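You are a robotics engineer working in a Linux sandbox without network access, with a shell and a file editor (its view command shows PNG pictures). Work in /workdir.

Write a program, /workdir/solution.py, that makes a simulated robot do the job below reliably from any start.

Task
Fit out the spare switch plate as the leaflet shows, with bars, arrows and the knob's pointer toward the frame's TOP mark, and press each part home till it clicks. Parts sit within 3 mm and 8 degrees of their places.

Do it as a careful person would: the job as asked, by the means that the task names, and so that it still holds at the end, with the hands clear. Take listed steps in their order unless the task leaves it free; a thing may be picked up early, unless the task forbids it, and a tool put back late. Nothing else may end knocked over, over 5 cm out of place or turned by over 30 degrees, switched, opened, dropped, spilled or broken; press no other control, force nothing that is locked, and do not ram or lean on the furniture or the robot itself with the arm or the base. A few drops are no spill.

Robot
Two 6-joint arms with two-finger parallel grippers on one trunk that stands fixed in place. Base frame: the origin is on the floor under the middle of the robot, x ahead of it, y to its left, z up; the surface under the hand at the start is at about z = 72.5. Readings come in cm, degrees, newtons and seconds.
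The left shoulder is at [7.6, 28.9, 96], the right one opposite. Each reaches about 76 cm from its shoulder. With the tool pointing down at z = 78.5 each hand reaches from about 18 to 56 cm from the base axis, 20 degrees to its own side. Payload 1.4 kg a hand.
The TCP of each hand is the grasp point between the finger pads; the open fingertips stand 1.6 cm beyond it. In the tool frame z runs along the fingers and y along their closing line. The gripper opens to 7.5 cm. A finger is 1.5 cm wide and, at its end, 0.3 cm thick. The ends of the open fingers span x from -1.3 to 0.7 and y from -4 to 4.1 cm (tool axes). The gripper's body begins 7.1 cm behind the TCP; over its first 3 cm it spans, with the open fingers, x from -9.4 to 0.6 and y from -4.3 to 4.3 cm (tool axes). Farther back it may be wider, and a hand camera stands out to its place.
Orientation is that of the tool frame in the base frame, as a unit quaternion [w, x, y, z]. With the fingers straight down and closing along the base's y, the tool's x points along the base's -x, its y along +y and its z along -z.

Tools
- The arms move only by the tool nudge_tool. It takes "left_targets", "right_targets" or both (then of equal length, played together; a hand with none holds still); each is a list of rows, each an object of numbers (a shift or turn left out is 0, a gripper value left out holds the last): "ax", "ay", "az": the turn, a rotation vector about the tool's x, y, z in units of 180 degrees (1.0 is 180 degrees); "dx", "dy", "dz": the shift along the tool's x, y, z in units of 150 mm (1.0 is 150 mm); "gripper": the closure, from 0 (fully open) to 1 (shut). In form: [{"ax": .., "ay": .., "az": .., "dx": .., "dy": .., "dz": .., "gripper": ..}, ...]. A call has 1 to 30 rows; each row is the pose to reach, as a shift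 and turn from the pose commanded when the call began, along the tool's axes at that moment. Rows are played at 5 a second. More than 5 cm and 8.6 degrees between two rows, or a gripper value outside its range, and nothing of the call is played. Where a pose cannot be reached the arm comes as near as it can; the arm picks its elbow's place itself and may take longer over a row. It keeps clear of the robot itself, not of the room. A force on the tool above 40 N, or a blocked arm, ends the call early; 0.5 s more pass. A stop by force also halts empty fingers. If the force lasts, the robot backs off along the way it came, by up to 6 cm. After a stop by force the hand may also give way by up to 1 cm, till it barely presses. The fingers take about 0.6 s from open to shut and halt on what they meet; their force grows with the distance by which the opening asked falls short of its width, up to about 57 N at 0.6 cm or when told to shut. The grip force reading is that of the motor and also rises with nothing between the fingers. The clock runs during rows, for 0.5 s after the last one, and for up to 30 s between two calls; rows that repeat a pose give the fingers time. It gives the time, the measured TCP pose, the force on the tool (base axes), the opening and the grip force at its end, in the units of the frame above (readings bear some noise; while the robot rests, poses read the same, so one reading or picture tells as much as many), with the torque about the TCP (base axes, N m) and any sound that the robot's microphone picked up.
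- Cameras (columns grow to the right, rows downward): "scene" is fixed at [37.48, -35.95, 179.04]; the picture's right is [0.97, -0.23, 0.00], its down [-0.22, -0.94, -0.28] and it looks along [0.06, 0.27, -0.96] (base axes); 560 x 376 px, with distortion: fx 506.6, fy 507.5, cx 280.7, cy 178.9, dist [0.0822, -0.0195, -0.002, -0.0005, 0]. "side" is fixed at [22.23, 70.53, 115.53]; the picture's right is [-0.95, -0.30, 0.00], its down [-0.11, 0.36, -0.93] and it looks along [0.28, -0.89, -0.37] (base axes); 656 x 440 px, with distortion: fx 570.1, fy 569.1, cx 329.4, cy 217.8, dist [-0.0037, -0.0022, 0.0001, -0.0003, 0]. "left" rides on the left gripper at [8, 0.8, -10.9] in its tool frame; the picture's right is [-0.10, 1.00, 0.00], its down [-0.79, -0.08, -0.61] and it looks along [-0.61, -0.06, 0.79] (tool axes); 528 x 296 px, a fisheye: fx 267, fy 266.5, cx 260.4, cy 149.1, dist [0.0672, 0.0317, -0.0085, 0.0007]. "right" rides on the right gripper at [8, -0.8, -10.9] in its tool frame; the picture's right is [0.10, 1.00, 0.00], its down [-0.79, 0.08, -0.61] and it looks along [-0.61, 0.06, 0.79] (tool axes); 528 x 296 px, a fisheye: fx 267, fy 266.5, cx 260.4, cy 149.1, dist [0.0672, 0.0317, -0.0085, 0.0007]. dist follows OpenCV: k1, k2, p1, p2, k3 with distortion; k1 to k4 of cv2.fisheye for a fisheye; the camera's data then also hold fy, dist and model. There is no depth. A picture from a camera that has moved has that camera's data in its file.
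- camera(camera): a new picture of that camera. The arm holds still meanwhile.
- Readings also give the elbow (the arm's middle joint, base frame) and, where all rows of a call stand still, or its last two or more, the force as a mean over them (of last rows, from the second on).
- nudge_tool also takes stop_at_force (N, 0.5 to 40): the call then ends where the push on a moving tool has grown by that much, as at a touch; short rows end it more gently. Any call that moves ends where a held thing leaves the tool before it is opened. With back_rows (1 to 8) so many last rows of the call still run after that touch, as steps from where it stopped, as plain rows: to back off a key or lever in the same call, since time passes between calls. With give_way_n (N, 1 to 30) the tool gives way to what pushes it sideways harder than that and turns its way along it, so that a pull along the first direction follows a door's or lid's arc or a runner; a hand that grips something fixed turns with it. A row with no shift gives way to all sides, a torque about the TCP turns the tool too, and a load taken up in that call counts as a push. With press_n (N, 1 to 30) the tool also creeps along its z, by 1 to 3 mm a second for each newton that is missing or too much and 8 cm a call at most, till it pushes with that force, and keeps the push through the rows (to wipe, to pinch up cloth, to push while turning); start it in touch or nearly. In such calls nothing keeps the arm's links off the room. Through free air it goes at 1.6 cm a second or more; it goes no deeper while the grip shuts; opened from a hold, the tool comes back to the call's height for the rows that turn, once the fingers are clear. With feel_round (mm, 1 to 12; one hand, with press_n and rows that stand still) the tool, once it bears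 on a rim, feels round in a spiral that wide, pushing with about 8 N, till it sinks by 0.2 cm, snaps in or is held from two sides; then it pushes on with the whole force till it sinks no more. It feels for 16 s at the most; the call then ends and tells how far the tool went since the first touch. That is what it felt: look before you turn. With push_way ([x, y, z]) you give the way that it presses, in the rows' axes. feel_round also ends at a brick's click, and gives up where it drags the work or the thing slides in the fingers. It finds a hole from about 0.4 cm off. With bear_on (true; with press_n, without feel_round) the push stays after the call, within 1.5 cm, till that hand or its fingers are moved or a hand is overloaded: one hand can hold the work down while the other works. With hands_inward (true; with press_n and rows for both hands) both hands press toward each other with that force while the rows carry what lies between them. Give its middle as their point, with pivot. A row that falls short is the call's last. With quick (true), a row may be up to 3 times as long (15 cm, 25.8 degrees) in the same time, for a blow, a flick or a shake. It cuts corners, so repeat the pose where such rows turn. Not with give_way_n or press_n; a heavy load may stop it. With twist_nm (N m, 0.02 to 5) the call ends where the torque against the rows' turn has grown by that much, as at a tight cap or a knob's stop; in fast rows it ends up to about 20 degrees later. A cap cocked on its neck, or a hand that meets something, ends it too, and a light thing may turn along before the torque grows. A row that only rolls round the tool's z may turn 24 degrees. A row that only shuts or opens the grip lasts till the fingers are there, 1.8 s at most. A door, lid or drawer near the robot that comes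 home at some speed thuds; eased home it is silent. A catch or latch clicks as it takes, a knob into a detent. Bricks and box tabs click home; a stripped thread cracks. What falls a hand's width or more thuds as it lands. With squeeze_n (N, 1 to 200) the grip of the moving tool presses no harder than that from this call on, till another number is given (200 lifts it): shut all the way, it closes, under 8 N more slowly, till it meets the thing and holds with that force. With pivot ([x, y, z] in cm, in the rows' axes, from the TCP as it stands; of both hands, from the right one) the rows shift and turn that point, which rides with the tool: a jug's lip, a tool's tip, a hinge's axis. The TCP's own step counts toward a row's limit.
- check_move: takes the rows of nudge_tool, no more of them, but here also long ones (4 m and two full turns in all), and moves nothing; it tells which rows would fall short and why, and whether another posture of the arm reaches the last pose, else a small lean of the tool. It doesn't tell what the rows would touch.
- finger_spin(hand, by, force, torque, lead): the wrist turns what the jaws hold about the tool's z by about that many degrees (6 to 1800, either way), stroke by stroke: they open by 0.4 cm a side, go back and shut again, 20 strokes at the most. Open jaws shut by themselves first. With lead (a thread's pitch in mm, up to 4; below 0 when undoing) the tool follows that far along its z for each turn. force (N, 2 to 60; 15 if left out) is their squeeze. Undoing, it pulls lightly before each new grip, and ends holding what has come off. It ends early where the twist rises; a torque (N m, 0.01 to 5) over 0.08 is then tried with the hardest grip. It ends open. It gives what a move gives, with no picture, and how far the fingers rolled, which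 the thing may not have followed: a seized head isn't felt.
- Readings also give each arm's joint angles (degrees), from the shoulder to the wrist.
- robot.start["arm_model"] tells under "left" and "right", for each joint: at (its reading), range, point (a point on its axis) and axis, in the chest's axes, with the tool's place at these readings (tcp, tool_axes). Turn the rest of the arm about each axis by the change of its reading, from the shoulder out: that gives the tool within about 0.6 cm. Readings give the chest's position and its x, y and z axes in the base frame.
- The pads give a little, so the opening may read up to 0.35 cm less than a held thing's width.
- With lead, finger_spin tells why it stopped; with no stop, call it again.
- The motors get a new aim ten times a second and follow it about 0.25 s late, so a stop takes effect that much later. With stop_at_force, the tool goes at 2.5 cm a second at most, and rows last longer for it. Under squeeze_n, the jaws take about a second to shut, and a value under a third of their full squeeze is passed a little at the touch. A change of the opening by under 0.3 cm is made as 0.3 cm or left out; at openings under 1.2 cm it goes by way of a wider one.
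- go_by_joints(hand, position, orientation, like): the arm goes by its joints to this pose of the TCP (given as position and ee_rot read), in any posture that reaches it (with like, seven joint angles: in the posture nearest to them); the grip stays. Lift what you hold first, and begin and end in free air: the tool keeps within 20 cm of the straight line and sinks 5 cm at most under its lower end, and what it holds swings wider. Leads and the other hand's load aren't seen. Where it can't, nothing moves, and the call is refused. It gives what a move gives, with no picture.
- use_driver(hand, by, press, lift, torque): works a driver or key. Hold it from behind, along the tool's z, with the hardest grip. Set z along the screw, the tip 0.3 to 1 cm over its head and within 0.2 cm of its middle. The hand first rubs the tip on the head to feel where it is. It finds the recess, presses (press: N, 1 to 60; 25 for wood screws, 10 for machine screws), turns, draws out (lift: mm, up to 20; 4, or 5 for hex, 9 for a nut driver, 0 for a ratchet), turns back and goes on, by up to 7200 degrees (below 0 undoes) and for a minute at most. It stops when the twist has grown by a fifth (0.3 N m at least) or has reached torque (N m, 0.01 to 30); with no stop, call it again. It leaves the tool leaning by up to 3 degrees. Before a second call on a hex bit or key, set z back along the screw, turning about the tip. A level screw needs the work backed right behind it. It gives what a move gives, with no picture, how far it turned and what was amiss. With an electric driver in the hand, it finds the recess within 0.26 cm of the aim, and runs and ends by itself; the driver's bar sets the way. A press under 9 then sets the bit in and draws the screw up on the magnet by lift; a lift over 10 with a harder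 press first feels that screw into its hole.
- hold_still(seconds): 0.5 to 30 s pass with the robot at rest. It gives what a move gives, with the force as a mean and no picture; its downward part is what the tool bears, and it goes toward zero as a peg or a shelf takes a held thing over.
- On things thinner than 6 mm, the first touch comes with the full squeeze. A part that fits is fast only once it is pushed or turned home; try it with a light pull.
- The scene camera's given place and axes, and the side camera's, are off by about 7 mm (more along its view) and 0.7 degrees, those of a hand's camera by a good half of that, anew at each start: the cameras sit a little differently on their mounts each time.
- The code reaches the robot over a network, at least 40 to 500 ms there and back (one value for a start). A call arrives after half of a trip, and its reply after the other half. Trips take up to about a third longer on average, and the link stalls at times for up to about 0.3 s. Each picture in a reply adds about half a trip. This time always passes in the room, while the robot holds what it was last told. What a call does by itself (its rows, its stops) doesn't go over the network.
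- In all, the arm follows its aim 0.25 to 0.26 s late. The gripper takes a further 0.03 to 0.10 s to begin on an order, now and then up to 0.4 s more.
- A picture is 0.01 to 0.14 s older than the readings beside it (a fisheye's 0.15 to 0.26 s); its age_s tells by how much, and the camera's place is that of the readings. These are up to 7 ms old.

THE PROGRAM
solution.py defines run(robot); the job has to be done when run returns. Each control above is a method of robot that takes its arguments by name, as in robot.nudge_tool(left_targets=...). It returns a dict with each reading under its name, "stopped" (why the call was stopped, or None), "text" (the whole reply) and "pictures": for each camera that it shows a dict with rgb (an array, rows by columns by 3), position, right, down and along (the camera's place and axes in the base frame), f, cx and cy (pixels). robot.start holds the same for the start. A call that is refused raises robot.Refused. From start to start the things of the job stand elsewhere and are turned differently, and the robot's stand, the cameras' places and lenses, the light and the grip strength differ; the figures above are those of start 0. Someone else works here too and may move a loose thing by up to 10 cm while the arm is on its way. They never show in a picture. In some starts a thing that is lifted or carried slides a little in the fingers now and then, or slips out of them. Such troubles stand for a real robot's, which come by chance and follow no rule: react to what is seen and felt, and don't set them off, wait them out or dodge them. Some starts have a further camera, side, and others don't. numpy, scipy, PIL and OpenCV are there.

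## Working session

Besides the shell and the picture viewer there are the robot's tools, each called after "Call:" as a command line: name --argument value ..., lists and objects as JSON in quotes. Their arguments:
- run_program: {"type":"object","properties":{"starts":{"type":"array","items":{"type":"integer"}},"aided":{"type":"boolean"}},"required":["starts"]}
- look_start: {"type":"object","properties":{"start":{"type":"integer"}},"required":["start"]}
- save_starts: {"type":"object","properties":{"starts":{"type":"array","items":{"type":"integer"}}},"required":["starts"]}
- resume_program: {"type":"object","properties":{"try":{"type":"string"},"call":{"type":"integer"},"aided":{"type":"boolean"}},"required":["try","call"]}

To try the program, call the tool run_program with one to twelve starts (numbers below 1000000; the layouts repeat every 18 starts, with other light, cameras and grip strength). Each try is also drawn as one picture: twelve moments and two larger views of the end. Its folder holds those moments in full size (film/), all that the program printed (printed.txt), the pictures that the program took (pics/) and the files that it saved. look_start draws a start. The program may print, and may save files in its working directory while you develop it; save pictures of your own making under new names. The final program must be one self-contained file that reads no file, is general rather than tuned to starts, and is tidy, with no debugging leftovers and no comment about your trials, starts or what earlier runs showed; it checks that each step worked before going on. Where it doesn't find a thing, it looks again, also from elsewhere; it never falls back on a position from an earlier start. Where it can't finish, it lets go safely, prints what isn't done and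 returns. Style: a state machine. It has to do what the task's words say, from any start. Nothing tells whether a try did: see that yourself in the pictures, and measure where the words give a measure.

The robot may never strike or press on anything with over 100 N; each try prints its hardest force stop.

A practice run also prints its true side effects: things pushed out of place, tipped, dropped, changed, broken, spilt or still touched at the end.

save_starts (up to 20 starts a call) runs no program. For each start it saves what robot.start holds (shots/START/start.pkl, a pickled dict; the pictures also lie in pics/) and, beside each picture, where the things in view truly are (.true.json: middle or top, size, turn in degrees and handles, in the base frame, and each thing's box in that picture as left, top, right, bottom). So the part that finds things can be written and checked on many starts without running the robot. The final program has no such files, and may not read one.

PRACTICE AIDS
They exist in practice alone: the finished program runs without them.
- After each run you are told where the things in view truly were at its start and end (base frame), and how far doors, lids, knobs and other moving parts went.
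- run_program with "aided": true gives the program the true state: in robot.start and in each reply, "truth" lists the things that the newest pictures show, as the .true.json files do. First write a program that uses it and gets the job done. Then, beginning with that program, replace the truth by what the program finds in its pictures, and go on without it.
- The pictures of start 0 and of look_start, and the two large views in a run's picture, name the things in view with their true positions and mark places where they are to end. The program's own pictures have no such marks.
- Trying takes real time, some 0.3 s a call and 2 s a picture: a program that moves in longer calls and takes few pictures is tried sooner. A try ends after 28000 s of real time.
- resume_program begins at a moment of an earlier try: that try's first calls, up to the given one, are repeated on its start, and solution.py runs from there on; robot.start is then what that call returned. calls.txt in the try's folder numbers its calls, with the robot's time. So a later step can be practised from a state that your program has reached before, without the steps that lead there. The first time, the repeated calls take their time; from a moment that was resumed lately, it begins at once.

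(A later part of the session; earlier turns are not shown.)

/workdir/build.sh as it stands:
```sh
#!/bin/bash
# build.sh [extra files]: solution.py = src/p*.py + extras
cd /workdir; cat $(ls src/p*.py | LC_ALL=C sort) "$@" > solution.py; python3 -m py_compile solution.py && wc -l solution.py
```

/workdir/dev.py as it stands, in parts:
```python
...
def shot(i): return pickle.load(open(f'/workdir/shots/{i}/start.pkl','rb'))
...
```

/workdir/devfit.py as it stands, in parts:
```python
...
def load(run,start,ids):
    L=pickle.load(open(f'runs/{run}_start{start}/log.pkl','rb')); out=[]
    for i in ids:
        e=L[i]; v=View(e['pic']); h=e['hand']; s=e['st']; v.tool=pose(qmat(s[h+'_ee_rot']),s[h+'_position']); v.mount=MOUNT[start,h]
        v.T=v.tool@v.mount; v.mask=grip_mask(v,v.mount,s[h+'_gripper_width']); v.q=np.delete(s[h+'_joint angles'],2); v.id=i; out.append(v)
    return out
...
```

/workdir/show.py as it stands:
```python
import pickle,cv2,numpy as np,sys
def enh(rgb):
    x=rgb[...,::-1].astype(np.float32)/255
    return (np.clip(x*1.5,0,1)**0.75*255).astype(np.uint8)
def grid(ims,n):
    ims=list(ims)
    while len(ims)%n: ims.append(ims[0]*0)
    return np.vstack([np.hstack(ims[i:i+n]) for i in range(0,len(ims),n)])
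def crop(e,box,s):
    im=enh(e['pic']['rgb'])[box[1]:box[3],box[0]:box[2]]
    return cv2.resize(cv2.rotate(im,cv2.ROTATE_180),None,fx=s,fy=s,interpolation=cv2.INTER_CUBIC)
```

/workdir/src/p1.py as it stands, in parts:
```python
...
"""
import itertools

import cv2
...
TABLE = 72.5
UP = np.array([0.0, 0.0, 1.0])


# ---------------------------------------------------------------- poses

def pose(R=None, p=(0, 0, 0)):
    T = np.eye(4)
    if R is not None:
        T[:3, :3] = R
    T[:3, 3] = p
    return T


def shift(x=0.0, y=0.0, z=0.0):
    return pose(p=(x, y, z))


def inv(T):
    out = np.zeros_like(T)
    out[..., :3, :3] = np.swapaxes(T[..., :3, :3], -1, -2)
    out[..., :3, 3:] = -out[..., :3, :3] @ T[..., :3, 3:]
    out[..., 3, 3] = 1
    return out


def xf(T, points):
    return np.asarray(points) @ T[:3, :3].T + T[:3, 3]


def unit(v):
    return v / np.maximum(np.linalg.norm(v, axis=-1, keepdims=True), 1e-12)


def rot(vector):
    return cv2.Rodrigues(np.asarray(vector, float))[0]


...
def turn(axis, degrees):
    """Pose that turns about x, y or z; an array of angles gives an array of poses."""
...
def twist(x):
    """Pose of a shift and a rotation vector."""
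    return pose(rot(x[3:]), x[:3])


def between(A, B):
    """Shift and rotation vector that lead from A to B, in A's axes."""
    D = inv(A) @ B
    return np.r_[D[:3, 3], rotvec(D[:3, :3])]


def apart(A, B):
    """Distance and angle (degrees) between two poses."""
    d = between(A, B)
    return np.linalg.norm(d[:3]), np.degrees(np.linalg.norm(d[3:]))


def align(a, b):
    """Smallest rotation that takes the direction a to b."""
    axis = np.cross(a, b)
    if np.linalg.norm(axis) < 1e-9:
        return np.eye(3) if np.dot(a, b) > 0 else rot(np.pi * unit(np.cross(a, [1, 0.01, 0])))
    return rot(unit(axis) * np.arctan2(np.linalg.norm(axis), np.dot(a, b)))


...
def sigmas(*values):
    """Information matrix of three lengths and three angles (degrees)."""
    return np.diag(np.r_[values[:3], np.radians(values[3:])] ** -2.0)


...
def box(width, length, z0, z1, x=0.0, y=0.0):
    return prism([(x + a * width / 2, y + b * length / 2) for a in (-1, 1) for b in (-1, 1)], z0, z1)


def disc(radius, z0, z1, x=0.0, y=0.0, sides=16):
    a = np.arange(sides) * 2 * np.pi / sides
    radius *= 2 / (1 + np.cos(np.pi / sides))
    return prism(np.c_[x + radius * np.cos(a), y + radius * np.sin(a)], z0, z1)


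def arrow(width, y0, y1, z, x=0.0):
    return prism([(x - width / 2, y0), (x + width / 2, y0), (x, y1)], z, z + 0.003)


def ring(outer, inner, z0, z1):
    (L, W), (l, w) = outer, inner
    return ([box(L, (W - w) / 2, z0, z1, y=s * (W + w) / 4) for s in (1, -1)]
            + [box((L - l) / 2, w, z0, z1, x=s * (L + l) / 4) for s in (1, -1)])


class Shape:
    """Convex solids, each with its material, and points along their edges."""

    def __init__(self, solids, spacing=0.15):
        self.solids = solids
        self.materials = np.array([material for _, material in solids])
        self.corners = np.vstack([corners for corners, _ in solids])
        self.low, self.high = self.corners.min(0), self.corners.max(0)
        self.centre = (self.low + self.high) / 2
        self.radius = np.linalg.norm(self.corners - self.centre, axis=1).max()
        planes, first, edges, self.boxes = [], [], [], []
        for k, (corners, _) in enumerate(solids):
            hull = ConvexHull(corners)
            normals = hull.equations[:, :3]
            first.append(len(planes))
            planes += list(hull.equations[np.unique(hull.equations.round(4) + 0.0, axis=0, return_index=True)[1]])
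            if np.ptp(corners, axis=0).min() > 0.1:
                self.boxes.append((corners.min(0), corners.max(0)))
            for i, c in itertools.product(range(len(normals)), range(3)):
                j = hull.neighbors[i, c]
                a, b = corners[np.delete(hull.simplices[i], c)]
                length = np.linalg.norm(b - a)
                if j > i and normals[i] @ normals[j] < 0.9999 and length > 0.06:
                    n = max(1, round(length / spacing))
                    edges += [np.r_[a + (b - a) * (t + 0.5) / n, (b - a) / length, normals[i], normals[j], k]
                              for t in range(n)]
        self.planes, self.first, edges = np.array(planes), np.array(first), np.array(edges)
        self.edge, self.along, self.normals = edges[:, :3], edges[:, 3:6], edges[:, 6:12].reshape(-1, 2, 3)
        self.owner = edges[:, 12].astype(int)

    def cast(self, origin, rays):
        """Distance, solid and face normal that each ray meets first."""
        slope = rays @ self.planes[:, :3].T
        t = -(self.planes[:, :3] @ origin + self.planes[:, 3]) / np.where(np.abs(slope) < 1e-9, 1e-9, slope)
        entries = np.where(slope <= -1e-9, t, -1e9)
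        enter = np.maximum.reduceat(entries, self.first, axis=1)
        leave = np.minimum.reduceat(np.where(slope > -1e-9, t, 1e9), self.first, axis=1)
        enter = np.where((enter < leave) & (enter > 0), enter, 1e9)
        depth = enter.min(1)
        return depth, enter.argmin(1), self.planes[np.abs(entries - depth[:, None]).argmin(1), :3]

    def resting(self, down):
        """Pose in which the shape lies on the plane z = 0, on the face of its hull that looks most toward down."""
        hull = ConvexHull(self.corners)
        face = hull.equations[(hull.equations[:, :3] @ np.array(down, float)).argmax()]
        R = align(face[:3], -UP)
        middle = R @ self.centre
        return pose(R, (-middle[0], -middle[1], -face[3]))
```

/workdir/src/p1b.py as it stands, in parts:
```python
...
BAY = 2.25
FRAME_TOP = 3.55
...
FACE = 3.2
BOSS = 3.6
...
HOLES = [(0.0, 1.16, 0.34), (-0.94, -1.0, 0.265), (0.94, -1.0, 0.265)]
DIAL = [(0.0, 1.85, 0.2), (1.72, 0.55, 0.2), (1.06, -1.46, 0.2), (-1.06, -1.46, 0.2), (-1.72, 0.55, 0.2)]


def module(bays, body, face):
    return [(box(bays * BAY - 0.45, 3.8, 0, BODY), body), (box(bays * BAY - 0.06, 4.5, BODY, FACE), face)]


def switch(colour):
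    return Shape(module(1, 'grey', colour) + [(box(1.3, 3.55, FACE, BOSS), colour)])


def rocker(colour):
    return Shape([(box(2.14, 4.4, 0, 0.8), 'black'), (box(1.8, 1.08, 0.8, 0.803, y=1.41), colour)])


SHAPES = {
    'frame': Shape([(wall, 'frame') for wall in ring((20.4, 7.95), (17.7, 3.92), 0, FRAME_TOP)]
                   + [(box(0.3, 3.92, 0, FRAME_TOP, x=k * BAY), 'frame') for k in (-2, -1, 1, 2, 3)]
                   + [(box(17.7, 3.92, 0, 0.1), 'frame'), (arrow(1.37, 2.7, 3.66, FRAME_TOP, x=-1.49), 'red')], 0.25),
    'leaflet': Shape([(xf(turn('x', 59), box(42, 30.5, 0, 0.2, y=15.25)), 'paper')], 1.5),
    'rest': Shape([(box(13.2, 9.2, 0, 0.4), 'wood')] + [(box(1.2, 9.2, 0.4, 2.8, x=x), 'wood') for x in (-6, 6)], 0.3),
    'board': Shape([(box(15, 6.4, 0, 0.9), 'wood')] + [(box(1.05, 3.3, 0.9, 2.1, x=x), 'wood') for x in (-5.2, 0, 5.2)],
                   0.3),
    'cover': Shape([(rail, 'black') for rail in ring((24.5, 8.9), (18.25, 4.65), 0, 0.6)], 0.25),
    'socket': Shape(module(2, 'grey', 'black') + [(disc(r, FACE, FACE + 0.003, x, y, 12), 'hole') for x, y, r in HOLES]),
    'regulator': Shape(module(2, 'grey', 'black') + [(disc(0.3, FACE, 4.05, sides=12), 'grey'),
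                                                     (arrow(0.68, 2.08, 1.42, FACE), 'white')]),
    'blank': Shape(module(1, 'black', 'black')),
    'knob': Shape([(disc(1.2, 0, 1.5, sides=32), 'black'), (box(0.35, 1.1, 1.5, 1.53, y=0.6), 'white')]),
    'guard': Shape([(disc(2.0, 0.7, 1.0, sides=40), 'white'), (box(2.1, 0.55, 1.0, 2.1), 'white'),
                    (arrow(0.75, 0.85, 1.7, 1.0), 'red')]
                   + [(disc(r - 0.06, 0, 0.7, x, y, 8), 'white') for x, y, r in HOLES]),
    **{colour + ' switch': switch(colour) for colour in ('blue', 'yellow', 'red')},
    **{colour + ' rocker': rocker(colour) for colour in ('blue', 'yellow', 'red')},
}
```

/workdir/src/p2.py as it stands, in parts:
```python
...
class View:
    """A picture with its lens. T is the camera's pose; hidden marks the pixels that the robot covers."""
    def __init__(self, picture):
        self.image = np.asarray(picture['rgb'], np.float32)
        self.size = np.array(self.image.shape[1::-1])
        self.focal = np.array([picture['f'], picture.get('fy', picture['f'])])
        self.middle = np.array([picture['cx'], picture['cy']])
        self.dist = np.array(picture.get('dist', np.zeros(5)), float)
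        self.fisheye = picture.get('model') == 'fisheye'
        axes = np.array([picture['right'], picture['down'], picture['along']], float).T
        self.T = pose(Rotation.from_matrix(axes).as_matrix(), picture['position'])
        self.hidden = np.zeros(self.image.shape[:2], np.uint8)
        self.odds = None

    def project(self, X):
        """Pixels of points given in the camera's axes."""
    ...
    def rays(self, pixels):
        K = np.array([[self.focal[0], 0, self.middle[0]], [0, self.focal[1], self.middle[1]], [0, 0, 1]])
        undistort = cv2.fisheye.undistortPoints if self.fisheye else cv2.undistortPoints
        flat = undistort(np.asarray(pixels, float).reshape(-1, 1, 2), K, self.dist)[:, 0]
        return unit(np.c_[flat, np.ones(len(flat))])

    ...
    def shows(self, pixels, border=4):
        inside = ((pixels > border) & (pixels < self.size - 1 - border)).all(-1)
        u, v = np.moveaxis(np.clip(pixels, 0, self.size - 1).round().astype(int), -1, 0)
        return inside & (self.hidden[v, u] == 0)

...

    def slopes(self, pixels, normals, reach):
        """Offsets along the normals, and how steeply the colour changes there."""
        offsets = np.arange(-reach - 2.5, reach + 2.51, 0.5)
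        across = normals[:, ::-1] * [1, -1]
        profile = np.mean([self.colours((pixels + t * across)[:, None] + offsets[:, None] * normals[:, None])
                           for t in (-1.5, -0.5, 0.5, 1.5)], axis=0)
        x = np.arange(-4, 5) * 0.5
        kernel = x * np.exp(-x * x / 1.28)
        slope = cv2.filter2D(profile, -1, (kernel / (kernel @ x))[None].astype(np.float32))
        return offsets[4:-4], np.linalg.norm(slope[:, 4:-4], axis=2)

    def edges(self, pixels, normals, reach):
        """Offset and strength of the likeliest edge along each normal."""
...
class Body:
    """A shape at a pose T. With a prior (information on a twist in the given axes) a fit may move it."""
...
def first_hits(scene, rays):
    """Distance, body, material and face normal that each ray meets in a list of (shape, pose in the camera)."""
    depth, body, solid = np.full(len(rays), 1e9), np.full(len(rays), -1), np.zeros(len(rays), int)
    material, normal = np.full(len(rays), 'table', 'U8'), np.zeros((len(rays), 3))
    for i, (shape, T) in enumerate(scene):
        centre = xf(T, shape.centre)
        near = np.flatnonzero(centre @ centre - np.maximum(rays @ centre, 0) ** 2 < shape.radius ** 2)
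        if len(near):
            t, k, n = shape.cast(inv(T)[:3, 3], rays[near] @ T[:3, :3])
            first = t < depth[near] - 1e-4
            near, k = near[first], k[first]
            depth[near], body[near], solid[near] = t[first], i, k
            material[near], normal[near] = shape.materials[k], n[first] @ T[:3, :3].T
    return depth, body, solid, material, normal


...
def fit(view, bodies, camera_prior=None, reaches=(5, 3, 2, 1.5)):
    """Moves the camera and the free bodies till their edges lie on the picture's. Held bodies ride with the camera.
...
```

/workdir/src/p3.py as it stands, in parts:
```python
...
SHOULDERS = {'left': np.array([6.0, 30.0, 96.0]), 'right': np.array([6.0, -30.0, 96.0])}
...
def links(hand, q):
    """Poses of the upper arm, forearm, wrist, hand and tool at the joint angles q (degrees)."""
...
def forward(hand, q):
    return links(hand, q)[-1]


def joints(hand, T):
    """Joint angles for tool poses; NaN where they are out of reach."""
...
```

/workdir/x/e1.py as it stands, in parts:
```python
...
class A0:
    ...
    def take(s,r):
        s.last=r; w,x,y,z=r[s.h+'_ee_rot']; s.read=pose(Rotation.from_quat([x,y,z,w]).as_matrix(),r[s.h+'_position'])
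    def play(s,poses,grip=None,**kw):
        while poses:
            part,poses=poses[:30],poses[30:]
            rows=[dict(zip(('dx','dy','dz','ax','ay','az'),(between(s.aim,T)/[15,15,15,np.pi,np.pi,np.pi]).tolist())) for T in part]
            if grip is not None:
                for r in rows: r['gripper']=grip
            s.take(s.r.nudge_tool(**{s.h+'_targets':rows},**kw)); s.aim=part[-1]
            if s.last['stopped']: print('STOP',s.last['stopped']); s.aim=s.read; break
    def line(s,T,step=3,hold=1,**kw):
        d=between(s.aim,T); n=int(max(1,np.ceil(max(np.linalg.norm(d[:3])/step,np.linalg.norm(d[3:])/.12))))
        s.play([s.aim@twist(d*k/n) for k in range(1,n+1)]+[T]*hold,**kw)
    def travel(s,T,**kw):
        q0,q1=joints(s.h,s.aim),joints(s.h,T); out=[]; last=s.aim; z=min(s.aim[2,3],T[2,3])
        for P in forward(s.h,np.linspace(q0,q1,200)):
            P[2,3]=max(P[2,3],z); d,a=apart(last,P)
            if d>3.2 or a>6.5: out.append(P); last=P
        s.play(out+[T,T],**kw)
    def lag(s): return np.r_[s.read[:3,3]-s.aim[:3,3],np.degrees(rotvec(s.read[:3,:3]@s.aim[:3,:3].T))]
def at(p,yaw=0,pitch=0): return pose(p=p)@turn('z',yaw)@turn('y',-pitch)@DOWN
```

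View /workdir/v/a.png

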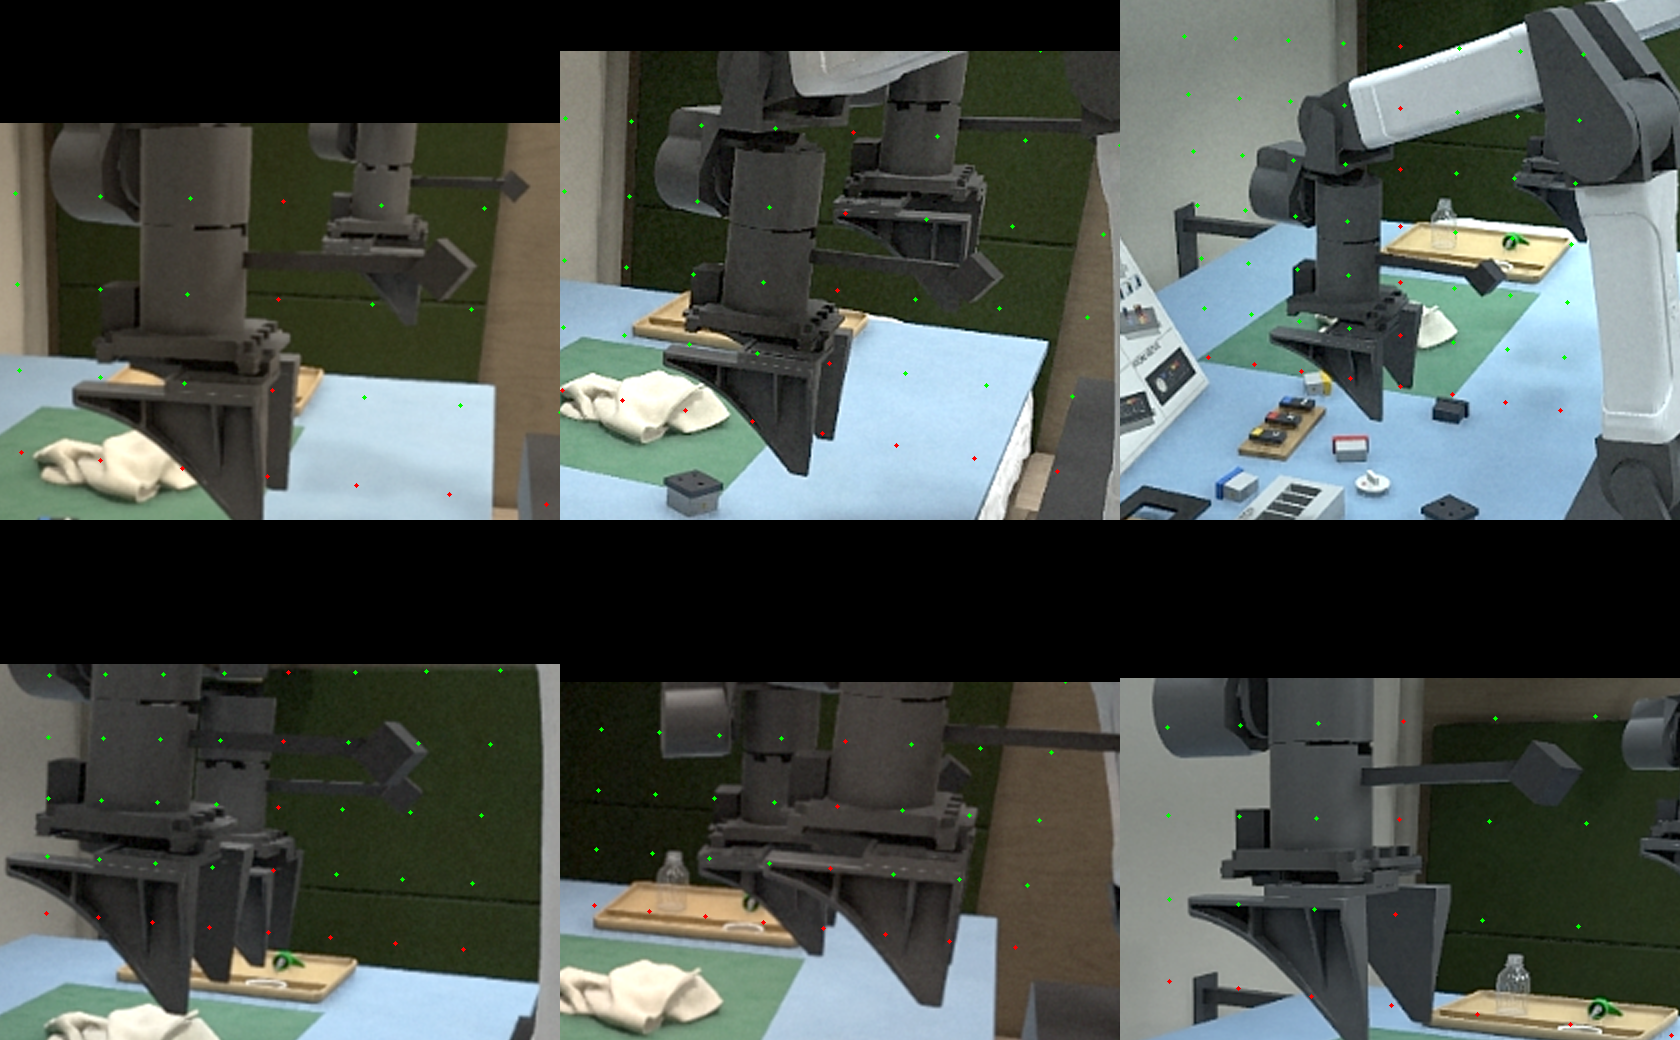

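```bash
cd /workdir; python3 - <<'EOF'
s=open('src/p1.py').read()
s=s.replace('''    """Convex solids, each with its material, and points along their edges."""

    def __init__(self, solids, spacing=0.15):
        self.solids = solids
        self.materials = np.array([material for _, material in solids])
''','''    """Convex solids, each with its material, and points along their edges and on their faces."""

    def __init__(self, solids, marks=(), spacing=0.15):
        self.plain, self.solids = len(solids), list(solids) + list(marks)
        solids = self.solids
        self.materials = np.array([list(MATERIALS).index(material) for _, material in solids])
''')
s=s.replace("planes, first, edges, self.boxes = [], [], [], []","planes, first, edges, facets = [], [], [], []")
s=s.replace('''            if np.ptp(corners, axis=0).min() > 0.1:
                self.boxes.append((corners.min(0), corners.max(0)))
''','''            facets += [np.r_[corners[facet].ravel(), normal, k] for facet, normal in zip(hull.simplices, normals)]
''')
s=s.replace('''        self.owner = edges[:, 12].astype(int)
''','''        self.owner = edges[:, 12].astype(int)
        self.scatter(np.array(facets))

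    def scatter(self, facets, count=500):
        """Spreads spots over the bare faces, more densely over the marks."""
        a, b, c = facets[:, :3], facets[:, 3:6], facets[:, 6:9]
        area = np.linalg.norm(np.cross(b - a, c - a), axis=1) * np.where(facets[:, 12] < self.plain, 1, 6)
        n = np.arange(count) + 0.5
        k = np.searchsorted(np.cumsum(area), n / count * area.sum())
        u, v = np.sqrt(n * 0.754878 % 1)[:, None], (n * 0.569840 % 1)[:, None]
        spots = a[k] + u * (b - a)[k] + u * v * (c - b)[k]
        bare = self.depth(spots + 0.002 * facets[k, 9:12]) > 0
        self.spots, self.spot_normals = spots[bare], facets[k[bare], 9:12]
        self.spot_materials = self.materials[facets[k[bare], 12].astype(int)]

    def depth(self, points):
        """About how far each point lies outside the shape."""
        return np.maximum.reduceat(points @ self.planes[:, :3].T + self.planes[:, 3], self.first, axis=1).min(1)
''')
s=s[:s.index("    def resting(self, down):")]+'''    @functools.cached_property
    def rests(self):
        """The poses in which the shape can lie on the plane z = 0, upright first."""
        planes = ConvexHull(self.corners).equations
        heights = -(planes[:, :3] @ self.centre + planes[:, 3])
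        feet = self.centre + planes[:, :3] * heights[:, None]
        stable = (feet @ planes[:, :3].T + planes[:, 3]).max(1) < 1e-6
        downs, poses = [], []
        for plane in sorted(planes[stable], key=lambda plane: plane[2]):
            if all(plane[:3] @ down < 0.8 for down in downs):
                R = align(plane[:3], -UP)
                downs.append(plane[:3])
                poses.append(pose(R, np.r_[-(R @ self.centre)[:2], -plane[3]]))
        return np.array(poses)
'''
s=s.replace("import itertools\n","import functools\nimport itertools\n")
s=s.replace('''UP = np.array([0.0, 0.0, 1.0])
''','''UP = np.array([0.0, 0.0, 1.0])

# Colours as logarithms relative to the table's: range of brightness, range of warmth, greenness as a line in warmth.
MATERIALS = {
    'table': (-1.0, 0.3, -0.04, 0.05, 0.0, 0.0),
    'black': (-2.2, -0.45, 0.18, 0.40, -0.02, 0.0),
    'gloss': (-2.2, 0.0, 0.18, 0.40, -0.02, 0.0),
    'hole': (-2.5, -0.6, 0.2, 0.7, 0.08, -0.35),
    'grey': (-0.55, 0.4, 0.2, 0.40, 0.0, 0.0),
    'white': (-0.1, 0.7, 0.28, 0.43, 0.0, 0.0),
    'blue': (-1.4, 0.0, -1.2, -0.28, -0.08, 0.0),
    'red': (-1.4, 0.1, 0.7, 1.9, 0.0, -0.36),
    'yellow': (-1.0, 0.3, 0.95, 2.5, -0.1, 0.3),
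    'wood': (-1.4, 0.2, 0.6, 1.05, 0.0, 0.05),
}
''')
s=s.replace('''def pose(R=None, p=(0, 0, 0)):
    T = np.eye(4)
    if R is not None:
        T[:3, :3] = R
    T[:3, 3] = p
    return T
''','''def pose(R=np.eye(3), p=(0, 0, 0)):
    T = np.tile(np.eye(4), np.broadcast_shapes(np.shape(R)[:-2], np.shape(p)[:-1]) + (1, 1))
    T[..., :3, :3], T[..., :3, 3] = R, p
    return T
''')
s=s.replace('''    return np.asarray(points) @ T[:3, :3].T + T[:3, 3]
''','''    return np.asarray(points) @ np.swapaxes(T[..., :3, :3], -1, -2) + T[(..., *[None] * (np.ndim(points) - 1), slice(3), 3)]
''')
s=s.replace('''def rot(vector):
    return cv2.Rodrigues(np.asarray(vector, float))[0]
''','''def rot(vector):
    return Rotation.from_rotvec(vector).as_matrix()
''')
s=s.replace("return pose(rot(x[3:]), x[:3])","return pose(rot(x[..., 3:]), x[..., :3])")
open('src/p1.py','w').write(s)
s=open('src/p1b.py').read()
s=s[:s.index('def switch(colour)')]+'''def switch(colour):
    return Shape(module(1, 'grey', colour) + [(box(1.3, 3.55, FACE, BOSS), colour)])


def rocker(colour):
    return Shape([(box(2.14, 4.4, 0, 0.8), 'black')], [(box(1.8, 1.08, 0.8, 0.803, y=1.41), colour)])


def raised(solids, z):
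    return [(corners + z * UP, material) for corners, material in solids]


COVER = [(rail, 'gloss') for rail in ring((24.5, 8.9), (18.25, 4.65), 0, 0.6)]
REST = [(box(13.2, 9.2, 0, 0.4), 'wood')] + [(box(1.2, 9.2, 0.4, 2.8, x=x), 'wood') for x in (-6, 6)]
SHAPES = {
    'frame': Shape([(wall, 'grey') for wall in ring((20.4, 7.95), (17.7, 3.92), 0, FRAME_TOP)]
                   + [(box(0.3, 3.92, 0, FRAME_TOP, x=k * BAY), 'grey') for k in (-2, -1, 1, 2, 3)]
                   + [(box(17.7, 3.92, 0, 0.1), 'gloss')], [(arrow(1.37, 2.7, 3.66, FRAME_TOP, x=-1.49), 'red')], 0.25),
    'stack': Shape(REST + raised(COVER, 2.8), spacing=0.3),
    'rest': Shape(REST, spacing=0.3),
    'board': Shape([(box(15, 6.4, 0, 0.9), 'wood')] + [(box(1.05, 3.3, 0.9, 2.1, x=x), 'wood') for x in (-5.2, 0, 5.2)],
                   spacing=0.3),
    'cover': Shape(COVER, spacing=0.25),
    'socket': Shape(module(2, 'grey', 'black'), [(disc(r, FACE, FACE + 0.003, x, y, 12), 'hole') for x, y, r in HOLES]),
    'regulator': Shape(module(2, 'grey', 'black'), [(disc(0.3, FACE, 4.05, sides=12), 'grey'),
                                                    (arrow(0.68, 2.08, 1.42, FACE), 'white')]),
    'blank': Shape(module(1, 'black', 'black')),
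    'knob': Shape([(disc(1.2, 0, 1.5, sides=32), 'black')], [(box(0.35, 1.1, 1.5, 1.503, y=0.6), 'white')]),
    'guard': Shape([(disc(2.0, 0.7, 1.0, sides=40), 'white'), (box(2.1, 0.55, 1.0, 2.1), 'white')]
                   + [(disc(r - 0.06, 0, 0.7, x, y, 8), 'white') for x, y, r in HOLES], [(arrow(0.75, 0.85, 1.7, 1.0), 'red')]),
    **{colour + ' switch': switch(colour) for colour in ('blue', 'yellow', 'red')},
    **{colour + ' rocker': rocker(colour) for colour in ('blue', 'yellow', 'red')},
}
'''
s=s.replace("DIAL = [(0.0, 1.85, 0.2), (1.72, 0.55, 0.2), (1.06, -1.46, 0.2), (-1.06, -1.46, 0.2), (-1.72, 0.55, 0.2)]\n","")
open('src/p1b.py','w').write(s)
s=open('src/p2.py').read()
s=s.replace("material, normal = np.full(len(rays), 'table', 'U8'), np.zeros((len(rays), 3))","material, normal = np.zeros(len(rays), int), np.zeros((len(rays), 3))")
s=s.replace('''        self.odds = None
''','''        self.tones = self.odds = None
''')
s=s.replace('''    def slopes(self, pixels''','''    def table_colour(self):
        """The colour of the bluest large surface in the work area."""
        pixels = self.pixels(np.mgrid[25:70:60j, -30:30:60j, TABLE:TABLE:1j].reshape(3, -1).T)
        colours = np.maximum(self.colours(pixels[self.shows(pixels)])[:, 0], 0)
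        warmth = np.log((colours[:, 0] + 8) / (colours[:, 2] + 8))
        return np.median(colours[np.abs(warmth - np.percentile(warmth, 15)) < 0.08], axis=0)

    def sort_colours(self, table):
        """Gives each pixel its odds, from -1 to 1, of showing each material."""
        self.tones = np.log((cv2.GaussianBlur(self.image, (0, 0), 0.6) + 8) / (table + 8)).astype(np.float32)
        r, g, b = np.moveaxis(self.tones, -1, 0)
        light, warmth, green = (r + g + b) / 3, r - b, g - (r + b) / 2
        grain = 0.04 + 0.04 * np.clip(-light, 0, 2)
        misses = [((light - np.clip(light, dark, bright)) / 0.2) ** 2 + ((warmth - np.clip(warmth, cold, warm)) / grain) ** 2
                  + ((green - base - slope * warmth) / (grain + 0.03 * np.abs(warmth))) ** 2
                  for dark, bright, cold, warm, base, slope in MATERIALS.values()]
        self.odds = (2 * np.exp(-0.5 * np.array(misses)) - 1) * (self.hidden == 0)
        self.odds[:, [0, -1]] = self.odds[:, :, [0, -1]] = 0

    def outline(self, shape, T, grow):
        """Mask of the pixels that a shape covers, grown by some pixels."""
        mask = np.zeros_like(self.hidden)
        X = xf(inv(self.T) @ T, shape.edge)
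        for k in range(len(shape.solids)):
            pixels = self.project(X[(shape.owner == k) & (X[:, 2] > 0.5)])
            if len(pixels) > 2:
                cv2.fillConvexPoly(mask, cv2.convexHull(pixels.round().astype(np.int32)), 1)
        return cv2.dilate(mask, np.ones((2 * grow + 1,) * 2, np.uint8))

    def slopes(self, pixels''')
open('src/p2.py','w').write(s)
s=open('src/p3.py').read()
s+='''

def slab(*levels):
    """Convex solid through rectangles (z, x from, x to, y from, y to)."""
    return np.array([[x, y, z] for z, x0, x1, y0, y1 in levels for x in (x0, x1) for y in (y0, y1)]), 'black'


TIP = 1.62
FINGER = Shape([slab((TIP, -0.55, 0.65, 0, 0.3), (-1.1, -2.95, 0.65, 0, 0.8)),
                slab((-1.1, -2.95, 0.65, 0, 0.8), (-3.5, -5.1, 0.65, 0, 1.8)),
                slab((-3.5, -5.1, 0.65, 0, 1.8), (-4.8, -9.4, 0.65, 0, 2.4), (-5.6, -9.4, 0.65, 0, 2.4))], spacing=0.3)
HAND = Shape([slab((-5.6, -9.4, 0.6, -4.3, 4.3), (-10.1, -9.4, 0.6, -4.3, 4.3)),
              slab((-10.1, -7.6, -1.2, -3.2, 3.2), (-21, -7.6, -1.2, -3.2, 3.2)),
              slab((-11.4, -1.2, 8, -1.5, 1.5), (-12.8, -1.2, 8, -1.5, 1.5)),
              slab((-10.3, 7.2, 10.8, -2.6, 2.6), (-14.0, 7.2, 10.8, -2.6, 2.6))], spacing=1.0)
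LINKS = [Shape([slab((-5, -5, 5, -5, 5), (31, -5, 5, -5, 5))], spacing=5),
         Shape([slab((-4, -4, 29, -4.5, 4.5), (10, -4, 29, -4.5, 4.5))], spacing=5),
         Shape([slab((-4, -4, 12, -4.5, 4.5), (9, -4, 12, -4.5, 4.5))], spacing=5)]
MOUNTS = {hand: pose(Rotation.from_matrix(np.array([[-0.098 * s, 0.995, 0], [-0.787, -0.077 * s, -0.612],
                                                    [-0.609, -0.06 * s, 0.791]]).T).as_matrix(), (8.0, 0.78 * s, -10.9))
          for hand, s in (('left', 1), ('right', -1))}


def fingers(T, opening):
    return [(FINGER, T @ np.diag([1.0, s, 1, 1]) @ shift(y=opening / 2)) for s in (1, -1)]


def gripper(T, opening):
    return fingers(T, opening) + [(HAND, T)]
'''
open('src/p3.py','w').write(s)
EOF
cat > src/p4.py <<'EOF'


# ---------------------------------------------------------------- finding things in a picture

WORK_AREA = (22.0, 79.0, -58.0, 54.0)
ON_TABLE = sigmas(0.6, 0.6, 0.02, 0.3, 0.3, 8)
SUPPORTS = {'frame': FRAME_TOP, 'rest': 2.8, 'board': 1.68}
RANDOM = np.random.default_rng(0)


def score(view, shape, poses, odds):
    """Sum of the odds over the spots that face the camera, for each of many poses."""
    C = (inv(view.T) @ poses).astype(np.float32)
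    facing = np.maximum(unit(inv(C)[:, :3, 3] - shape.centre) @ shape.spot_normals.T, 0)
    pixels = view.project(xf(C, shape.spots.astype(np.float32)))
    u, v = np.moveaxis(np.clip(pixels + 0.5, 0, view.size - 1).astype(int), -1, 0)
    return (odds[shape.spot_materials, v, u] * facing).sum(1)


def climb(view, shape, poses, spread, odds, axes=np.eye(3)):
    """The best of the poses, bettered by ever smaller random twists (spread: cm and degrees in the given axes)."""
    spread = np.r_[spread[:3], np.radians(spread[3:])]
    for size in (1, 0.7, 0.5, 0.3, 0.2, 0):
        scores = np.concatenate([score(view, shape, part, odds) for part in np.array_split(poses, len(poses) // 500 + 1)])
        best = poses[np.argsort(-scores)[:6]]
        poses = best[np.arange(180) % len(best)]
        pivots = pose(axes, xf(poses, shape.centre))
        poses = np.concatenate([best, pivots @ twist(RANDOM.normal(size=(180, 6)) * spread * size) @ inv(pivots) @ poses])
    return best[0]


def judge(view, bodies, body):
    """How well the picture's colours bear a body out, and how well its marks stand out; both up to 1."""
    shape, scene = body.shape, [(b.shape, inv(view.T) @ b.T) for b in bodies]
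    corners = view.pixels(xf(body.T, shape.edge))
    step = max(1, int(np.sqrt(np.ptp(corners, axis=0).prod()) / 60))
    low, high = np.clip([corners.min(0) - 4 * step, corners.max(0) + 5 * step], 0, view.size).astype(int)
    if (high - low).min() < 4:
        return -1.0, 0.0
    v, u = np.mgrid[low[1]:high[1]:step, low[0]:high[0]:step]
    _, owner, solid, material, _ = first_hits(scene, view.rays(np.c_[u.ravel(), v.ravel()]))
    owner, solid, material = [hit.reshape(u.shape) for hit in (owner, solid, material)]
    shown, odds, tones = view.hidden[v, u] == 0, view.odds[:, v, u], view.tones[v, u]
    own = shown & (owner == bodies.index(body))
    if own.sum() < 20:
        return -1.0, 0.0

    def around(mask, width):
        return (cv2.dilate(mask.astype(np.uint8), np.ones((2 * width + 1,) * 2, np.uint8)) > 0) & ~mask

    plain, halo = own & (solid < shape.plain), shown & (owner < 0) & around(own, 3) & ~around(own, 1)
    areas = [(m, plain & (material == m)) for m in np.unique(material[plain])]
    agreement = np.average([odds[m][area].mean() for m, area in areas] + [0], weights=[area.sum() ** 0.5 for _, area in areas] + [1])
    spill = sum(np.maximum(odds[m][halo & around(area, 3)], 0).sum() for m, area in areas) / (halo.sum() + 10)
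    contrasts = []
    for k in range(shape.plain, len(shape.solids)):
        mark = own & (solid == k)
        host = plain & around(mark, 3)
        if mark.any() and host.any():
            contrast = (tones[mark].mean(0) - np.median(tones[host], axis=0)) @ MARK_TONES[shape.solids[k][1]]
            contrasts.append(np.clip(contrast, -0.5, 1) * mark.sum() / (mark.sum() + 1))
    return agreement - spill, np.mean(contrasts) if contrasts else 0.5


MARK_TONES = {'hole': (-0.5, -1.5, -1.5), 'grey': (0.6, 0.6, 0.6), 'white': (0.5, 0.5, 0.5),
              'red': (2, -2, 0), 'yellow': (1, 1, -2), 'blue': (-2, 0, 2)}


def merit(view, bodies, body):
    """One figure for a fitted body: about 1 for the right thing in the right pose."""
    agreement, marks = judge(view, bodies, body)
    return 0.5 * agreement + 0.35 * body.match + 0.25 * marks


def blobs(view, odds, name, area, count):
    """Places on the table where the thing's telling material gathers."""
    shape = SHAPES[name]
    solid = shape.solids[{'switch': 1, 'rocker': 1, 'socket': 1, 'regulator': 1}.get(name.split()[-1], 0)]
    size = 0.3 * np.sqrt(np.ptp(solid[0], axis=0)[:2].prod()) if shape.radius < 5 else 2.5
    grid = np.moveaxis(np.mgrid[area[0] - 3:area[1] + 3:0.25, area[2] - 3:area[3] + 3:0.25], 0, -1)
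    height = np.full(grid.shape[:2] + (1,), TABLE + min(shape.high[2], 2.5))
    pixels = view.pixels(np.concatenate([grid, height], -1)).astype(np.float32)
    flat = cv2.remap(np.maximum(odds[list(MATERIALS).index(solid[1])], 0), pixels, None, cv2.INTER_LINEAR)
    blob = cv2.GaussianBlur(flat, (0, 0), 4 * size) - 0.9 * cv2.GaussianBlur(flat, (0, 0), 9 * size)
    peak = (blob == cv2.dilate(blob, np.ones((9, 9)))) & (blob > 0.04)
    peak[:12], peak[-12:], peak[:, :12], peak[:, -12:] = False, False, False, False
    return grid[peak][np.argsort(-blob[peak])[:count]]


def ground(points, things):
    """Height of what a thing lies on at each of these points."""
    z = np.full(len(points), TABLE)
    for name, height in SUPPORTS.items():
        if name in things:
            local = xf(inv(things[name]), np.c_[points[:, :2], z])
            z[(np.abs(local[:, :2]) < SHAPES[name].high[:2]).all(1)] = TABLE + height
    return z


def candidates(view, name, things, area, count, upright=False):
    """Fitted bodies, with their merits, at the likeliest places of a thing, given the other things."""
    shape = SHAPES[name]
    others = [Body(SHAPES[other], T, measured=False) for other, T in things.items() if other != name]
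    odds = view.odds.copy()
    for other in others:
        covered = view.outline(other.shape, other.T, 1) > 0
        for m in set(other.shape.materials):
            odds[m][covered] = np.minimum(odds[m][covered], 0)
    rests = shape.rests[:1] if upright or shape.radius > 5 else shape.rests
    step = 0.7 if shape.radius < 5 else 1.5
    lying = (turn('z', np.arange(0, 360, 20 if shape.radius < 5 else 8))[:, None] @ rests).reshape(-1, 4, 4)
    found = []
    for place in blobs(view, odds, name, area, count):
        points = place + step * np.array([p for p in itertools.product(range(-2, 3), repeat=2) if np.hypot(*p) < 2.3])
        points = np.c_[points, ground(points, {other: T for other, T in things.items() if other != name})]
        poses = (pose(p=points)[:, None] @ lying).reshape(-1, 4, 4)
        T = climb(view, shape, poses, (step / 2, step / 2, 0, 0, 0, 30 / shape.radius), odds)
        found.append(best_turn(view, others, name, T, ON_TABLE))
    return found


def best_turn(view, others, name, T, prior, **options):
    """Fits a thing, and tries it turned about its own z as well. Gives the best merit and body."""
    shape, tried = SHAPES[name], []
    first = Body(shape, T, prior, **options)
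    fit(view, others + [first], reaches=(4, 2.5, 1.5))
    for angle in TURNS.get(name.split()[-1], [0]):
        body = Body(shape, first.T @ turn('z', angle), prior, **options)
        body.match = first.match
        tried.append((merit(view, others + [body], body), body))
    body = max(tried, key=lambda entry: entry[0])[1]
    fit(view, others + [body], reaches=(2, 1.5))
    return merit(view, others + [body], body), body


TURNS = {'socket': (0, 90, 180, 270), 'regulator': (0, 90, 180, 270), 'frame': (0, 180), 'rocker': (0, 180)}
EOF
cat >> dev.py <<'EOF'
def reading(s,h):
    w,x,y,z=s[h+'_ee_rot']; return pose(Rotation.from_quat([x,y,z,w]).as_matrix(),s[h+'_position'])
def scene_view(s):
    v=View(s['pictures']['scene'])
    for h in SHOULDERS:
        T=reading(s,h)
        for sh,P in gripper(T,7.5)+list(zip(LINKS,links(h,joints(h,T)))): v.hidden|=v.outline(sh,P,8)
    v.sort_colours(v.table_colour()); return v
def pose_error(n,T,G):
    sy=[0,180] if n.split()[-1] in('switch','blank','cover','board','rest','stack') else [0]
    c=SHAPES[n].centre; return np.linalg.norm(xf(T,c)-xf(G,c)),min(apart(T@turn('z',a),G)[1] for a in sy)
EOF
cat > t6.py <<'EOF'
exec(open('dev.py').read())
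D={d[0]:d[3] for d in pickle.load(open('labels.pkl','rb')) if d[1]=='scene'}; pickle.dump(D,open('scenecam.pkl','wb'))
for n,s in SHAPES.items(): print(n,len(s.spots),len(s.edge),len(s.rests),s.rests[:,2,:3].round(1).tolist() if s.radius<5 else '')
ims=[]
for i in (0,1,10,15):
    v=scene_view(shot(i)); pal=np.array([(230,200,150),(0,0,0),(60,60,60),(0,90,0),(150,150,150),(255,255,255),(255,0,0),(0,0,255),(0,230,230),(40,90,160)],np.uint8)
    o=v.odds.copy(); o[3]-=.3; o[2]-=.05; o[4]-=.02; im=pal[o.argmax(0)]; im[v.odds.max(0)<=0]=(200,0,200); im[v.hidden>0]=(0,200,0); ims+=[bright(v.image),im]
cv2.imwrite('v/a.png',grid(ims,2))
EOF
python3 t6.py
```

```text
frame 451 2114 6 
stack 449 1600 4 
rest 440 648 6 
board 461 524 2 
cover 477 1128 6 
socket 364 604 6 [[0.0, 0.0, 1.0], [0.0, 1.0, 0.1], [-0.0, -1.0, 0.1], [1.0, -0.0, 0.1], [-1.0, 0.0, 0.1], [0.0, 0.0, -1.0]]
regulator 373 658 7 [[0.0, 0.0, 1.0], [0.0, 1.0, 0.1], [-0.0, -1.0, 0.1], [1.0, -0.0, 0.1], [-1.0, 0.0, 0.1], [-0.4, 0.0, -0.9], [0.4, 0.0, -0.9]]
blank 402 412 6 [[0.0, 0.0, 1.0], [0.0, 1.0, 0.1], [-0.0, -1.0, 0.1], [-1.0, 0.0, 0.1], [1.0, -0.0, 0.1], [0.0, 0.0, -1.0]]
knob 450 484 9 [[0.0, 0.0, 1.0], [-0.8, -0.6, 0.0], [1.0, -0.1, 0.0], [0.8, 0.6, 0.0], [-0.1, -1.0, 0.0], [-0.1, 1.0, 0.0], [-0.9, 0.5, 0.0], [0.6, -0.8, 0.0], [0.0, 0.0, -1.0]]
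guard 445 542 5 [[0.0, 0.0, 1.0], [0.8, 0.0, -0.7], [-0.8, 0.0, -0.7], [-0.0, -0.5, -0.8], [0.0, 0.5, -0.8]]
blue switch 361 556 6 [[0.0, 0.0, 1.0], [0.0, 1.0, 0.1], [-0.0, -1.0, 0.1], [-1.0, 0.0, 0.1], [1.0, -0.0, 0.1], [0.0, 0.0, -1.0]]
yellow switch 361 556 6 [[0.0, 0.0, 1.0], [0.0, 1.0, 0.1], [-0.0, -1.0, 0.1], [-1.0, 0.0, 0.1], [1.0, -0.0, 0.1], [0.0, 0.0, -1.0]]
red switch 361 556 6 [[0.0, 0.0, 1.0], [0.0, 1.0, 0.1], [-0.0, -1.0, 0.1], [-1.0, 0.0, 0.1], [1.0, -0.0, 0.1], [0.0, 0.0, -1.0]]
blue rocker 372 268 6 [[0.0, 0.0, 1.0], [-1.0, 0.0, 0.0], [-0.0, 1.0, 0.0], [-0.0, -1.0, 0.0], [1.0, 0.0, 0.0], [-0.0, 0.0, -1.0]]
yellow rocker 372 268 6 [[0.0, 0.0, 1.0], [-1.0, 0.0, 0.0], [-0.0, 1.0, 0.0], [-0.0, -1.0, 0.0], [1.0, 0.0, 0.0], [-0.0, 0.0, -1.0]]
red rocker 372 268 6 [[0.0, 0.0, 1.0], [-1.0, 0.0, 0.0], [-0.0, 1.0, 0.0], [-0.0, -1.0, 0.0], [1.0, 0.0, 0.0], [-0.0, 0.0, -1.0]]
```

View /workdir/v/a.png

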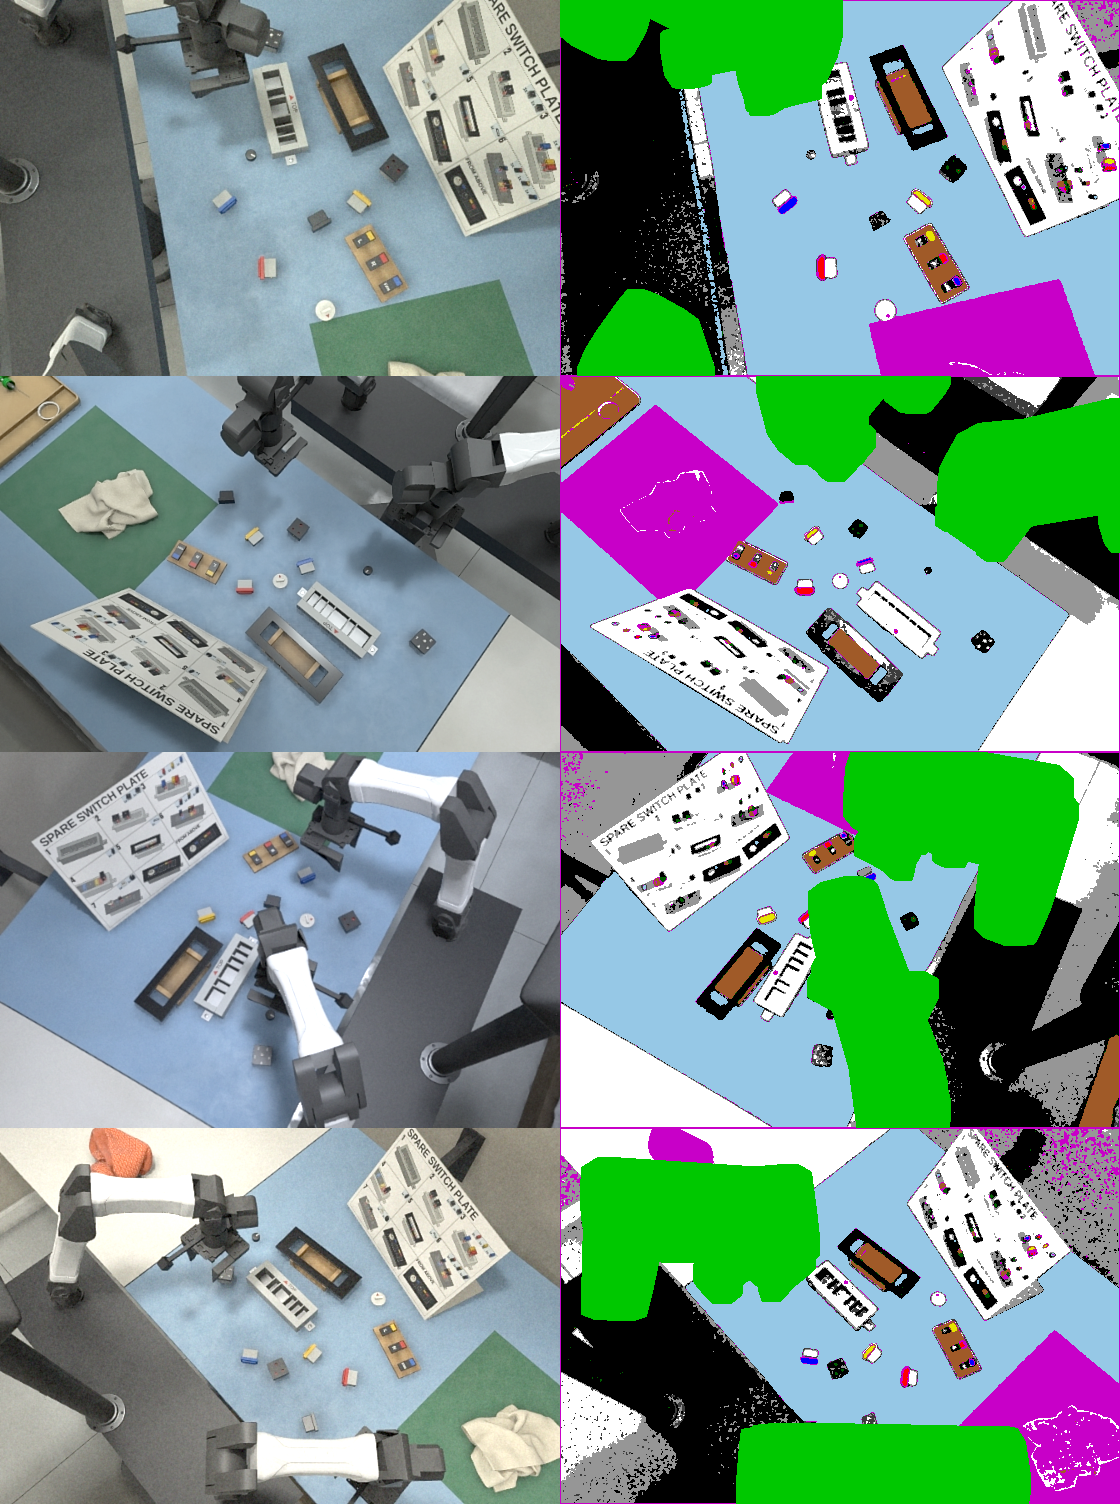

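```bash
cd /workdir; cat > x/e2.py <<'EOF'
def run(robot):
    h='left'; a=A0(robot,h); T=at([44,14,80],-70,10); a.travel(T); q=joints(h,T)
    rng=np.random.default_rng(0)
    for k in range(2):
        a.line(pose(p=rng.normal(size=3))@T); a.line(T,hold=0)
        for i in range(4):
            p=robot.camera(camera=h)['pictures'][h]; C=View(p).T; print('rest',a.lag(),between(a.read@MOUNTS[h],C)*[1,1,1,57,57,57]); a.take(robot.hold_still(seconds=.5))
    sg=np.array([1,1,-1,1,1,1])
    var={'a':np.repeat(np.linspace(.7,.08,8)*(-1)**np.arange(8),2)[:,None]*sg,
         'b':(np.linspace(1.2,.1,12)*(-1)**np.arange(12))[:,None]*sg,
         'c':np.repeat(np.linspace(.7,.05,12)*(-1)**np.arange(12),2)[:,None]*sg*[.6,1,1,1,1,1],
         'd':np.repeat(np.linspace(.6,.1,5)*(-1)**np.arange(5),2)[:,None]*sg,'none':np.zeros((6,6))}
    for n,d in var.items():
        E=[];Q=[]
        for k in range(6):
            a.play([forward(h,q+rng.normal(size=6)*1.2)]*2+list(forward(h,q+d))+[T]); E.append(a.lag()[:3]); Q.append(np.delete(a.last[h+'_joint angles'],2))
        print(n,np.mean(E,0),np.std(E,0),np.std(Q,0))
EOF
./build.sh x/e1.py x/e2.py
```

```text
742 solution.py
```

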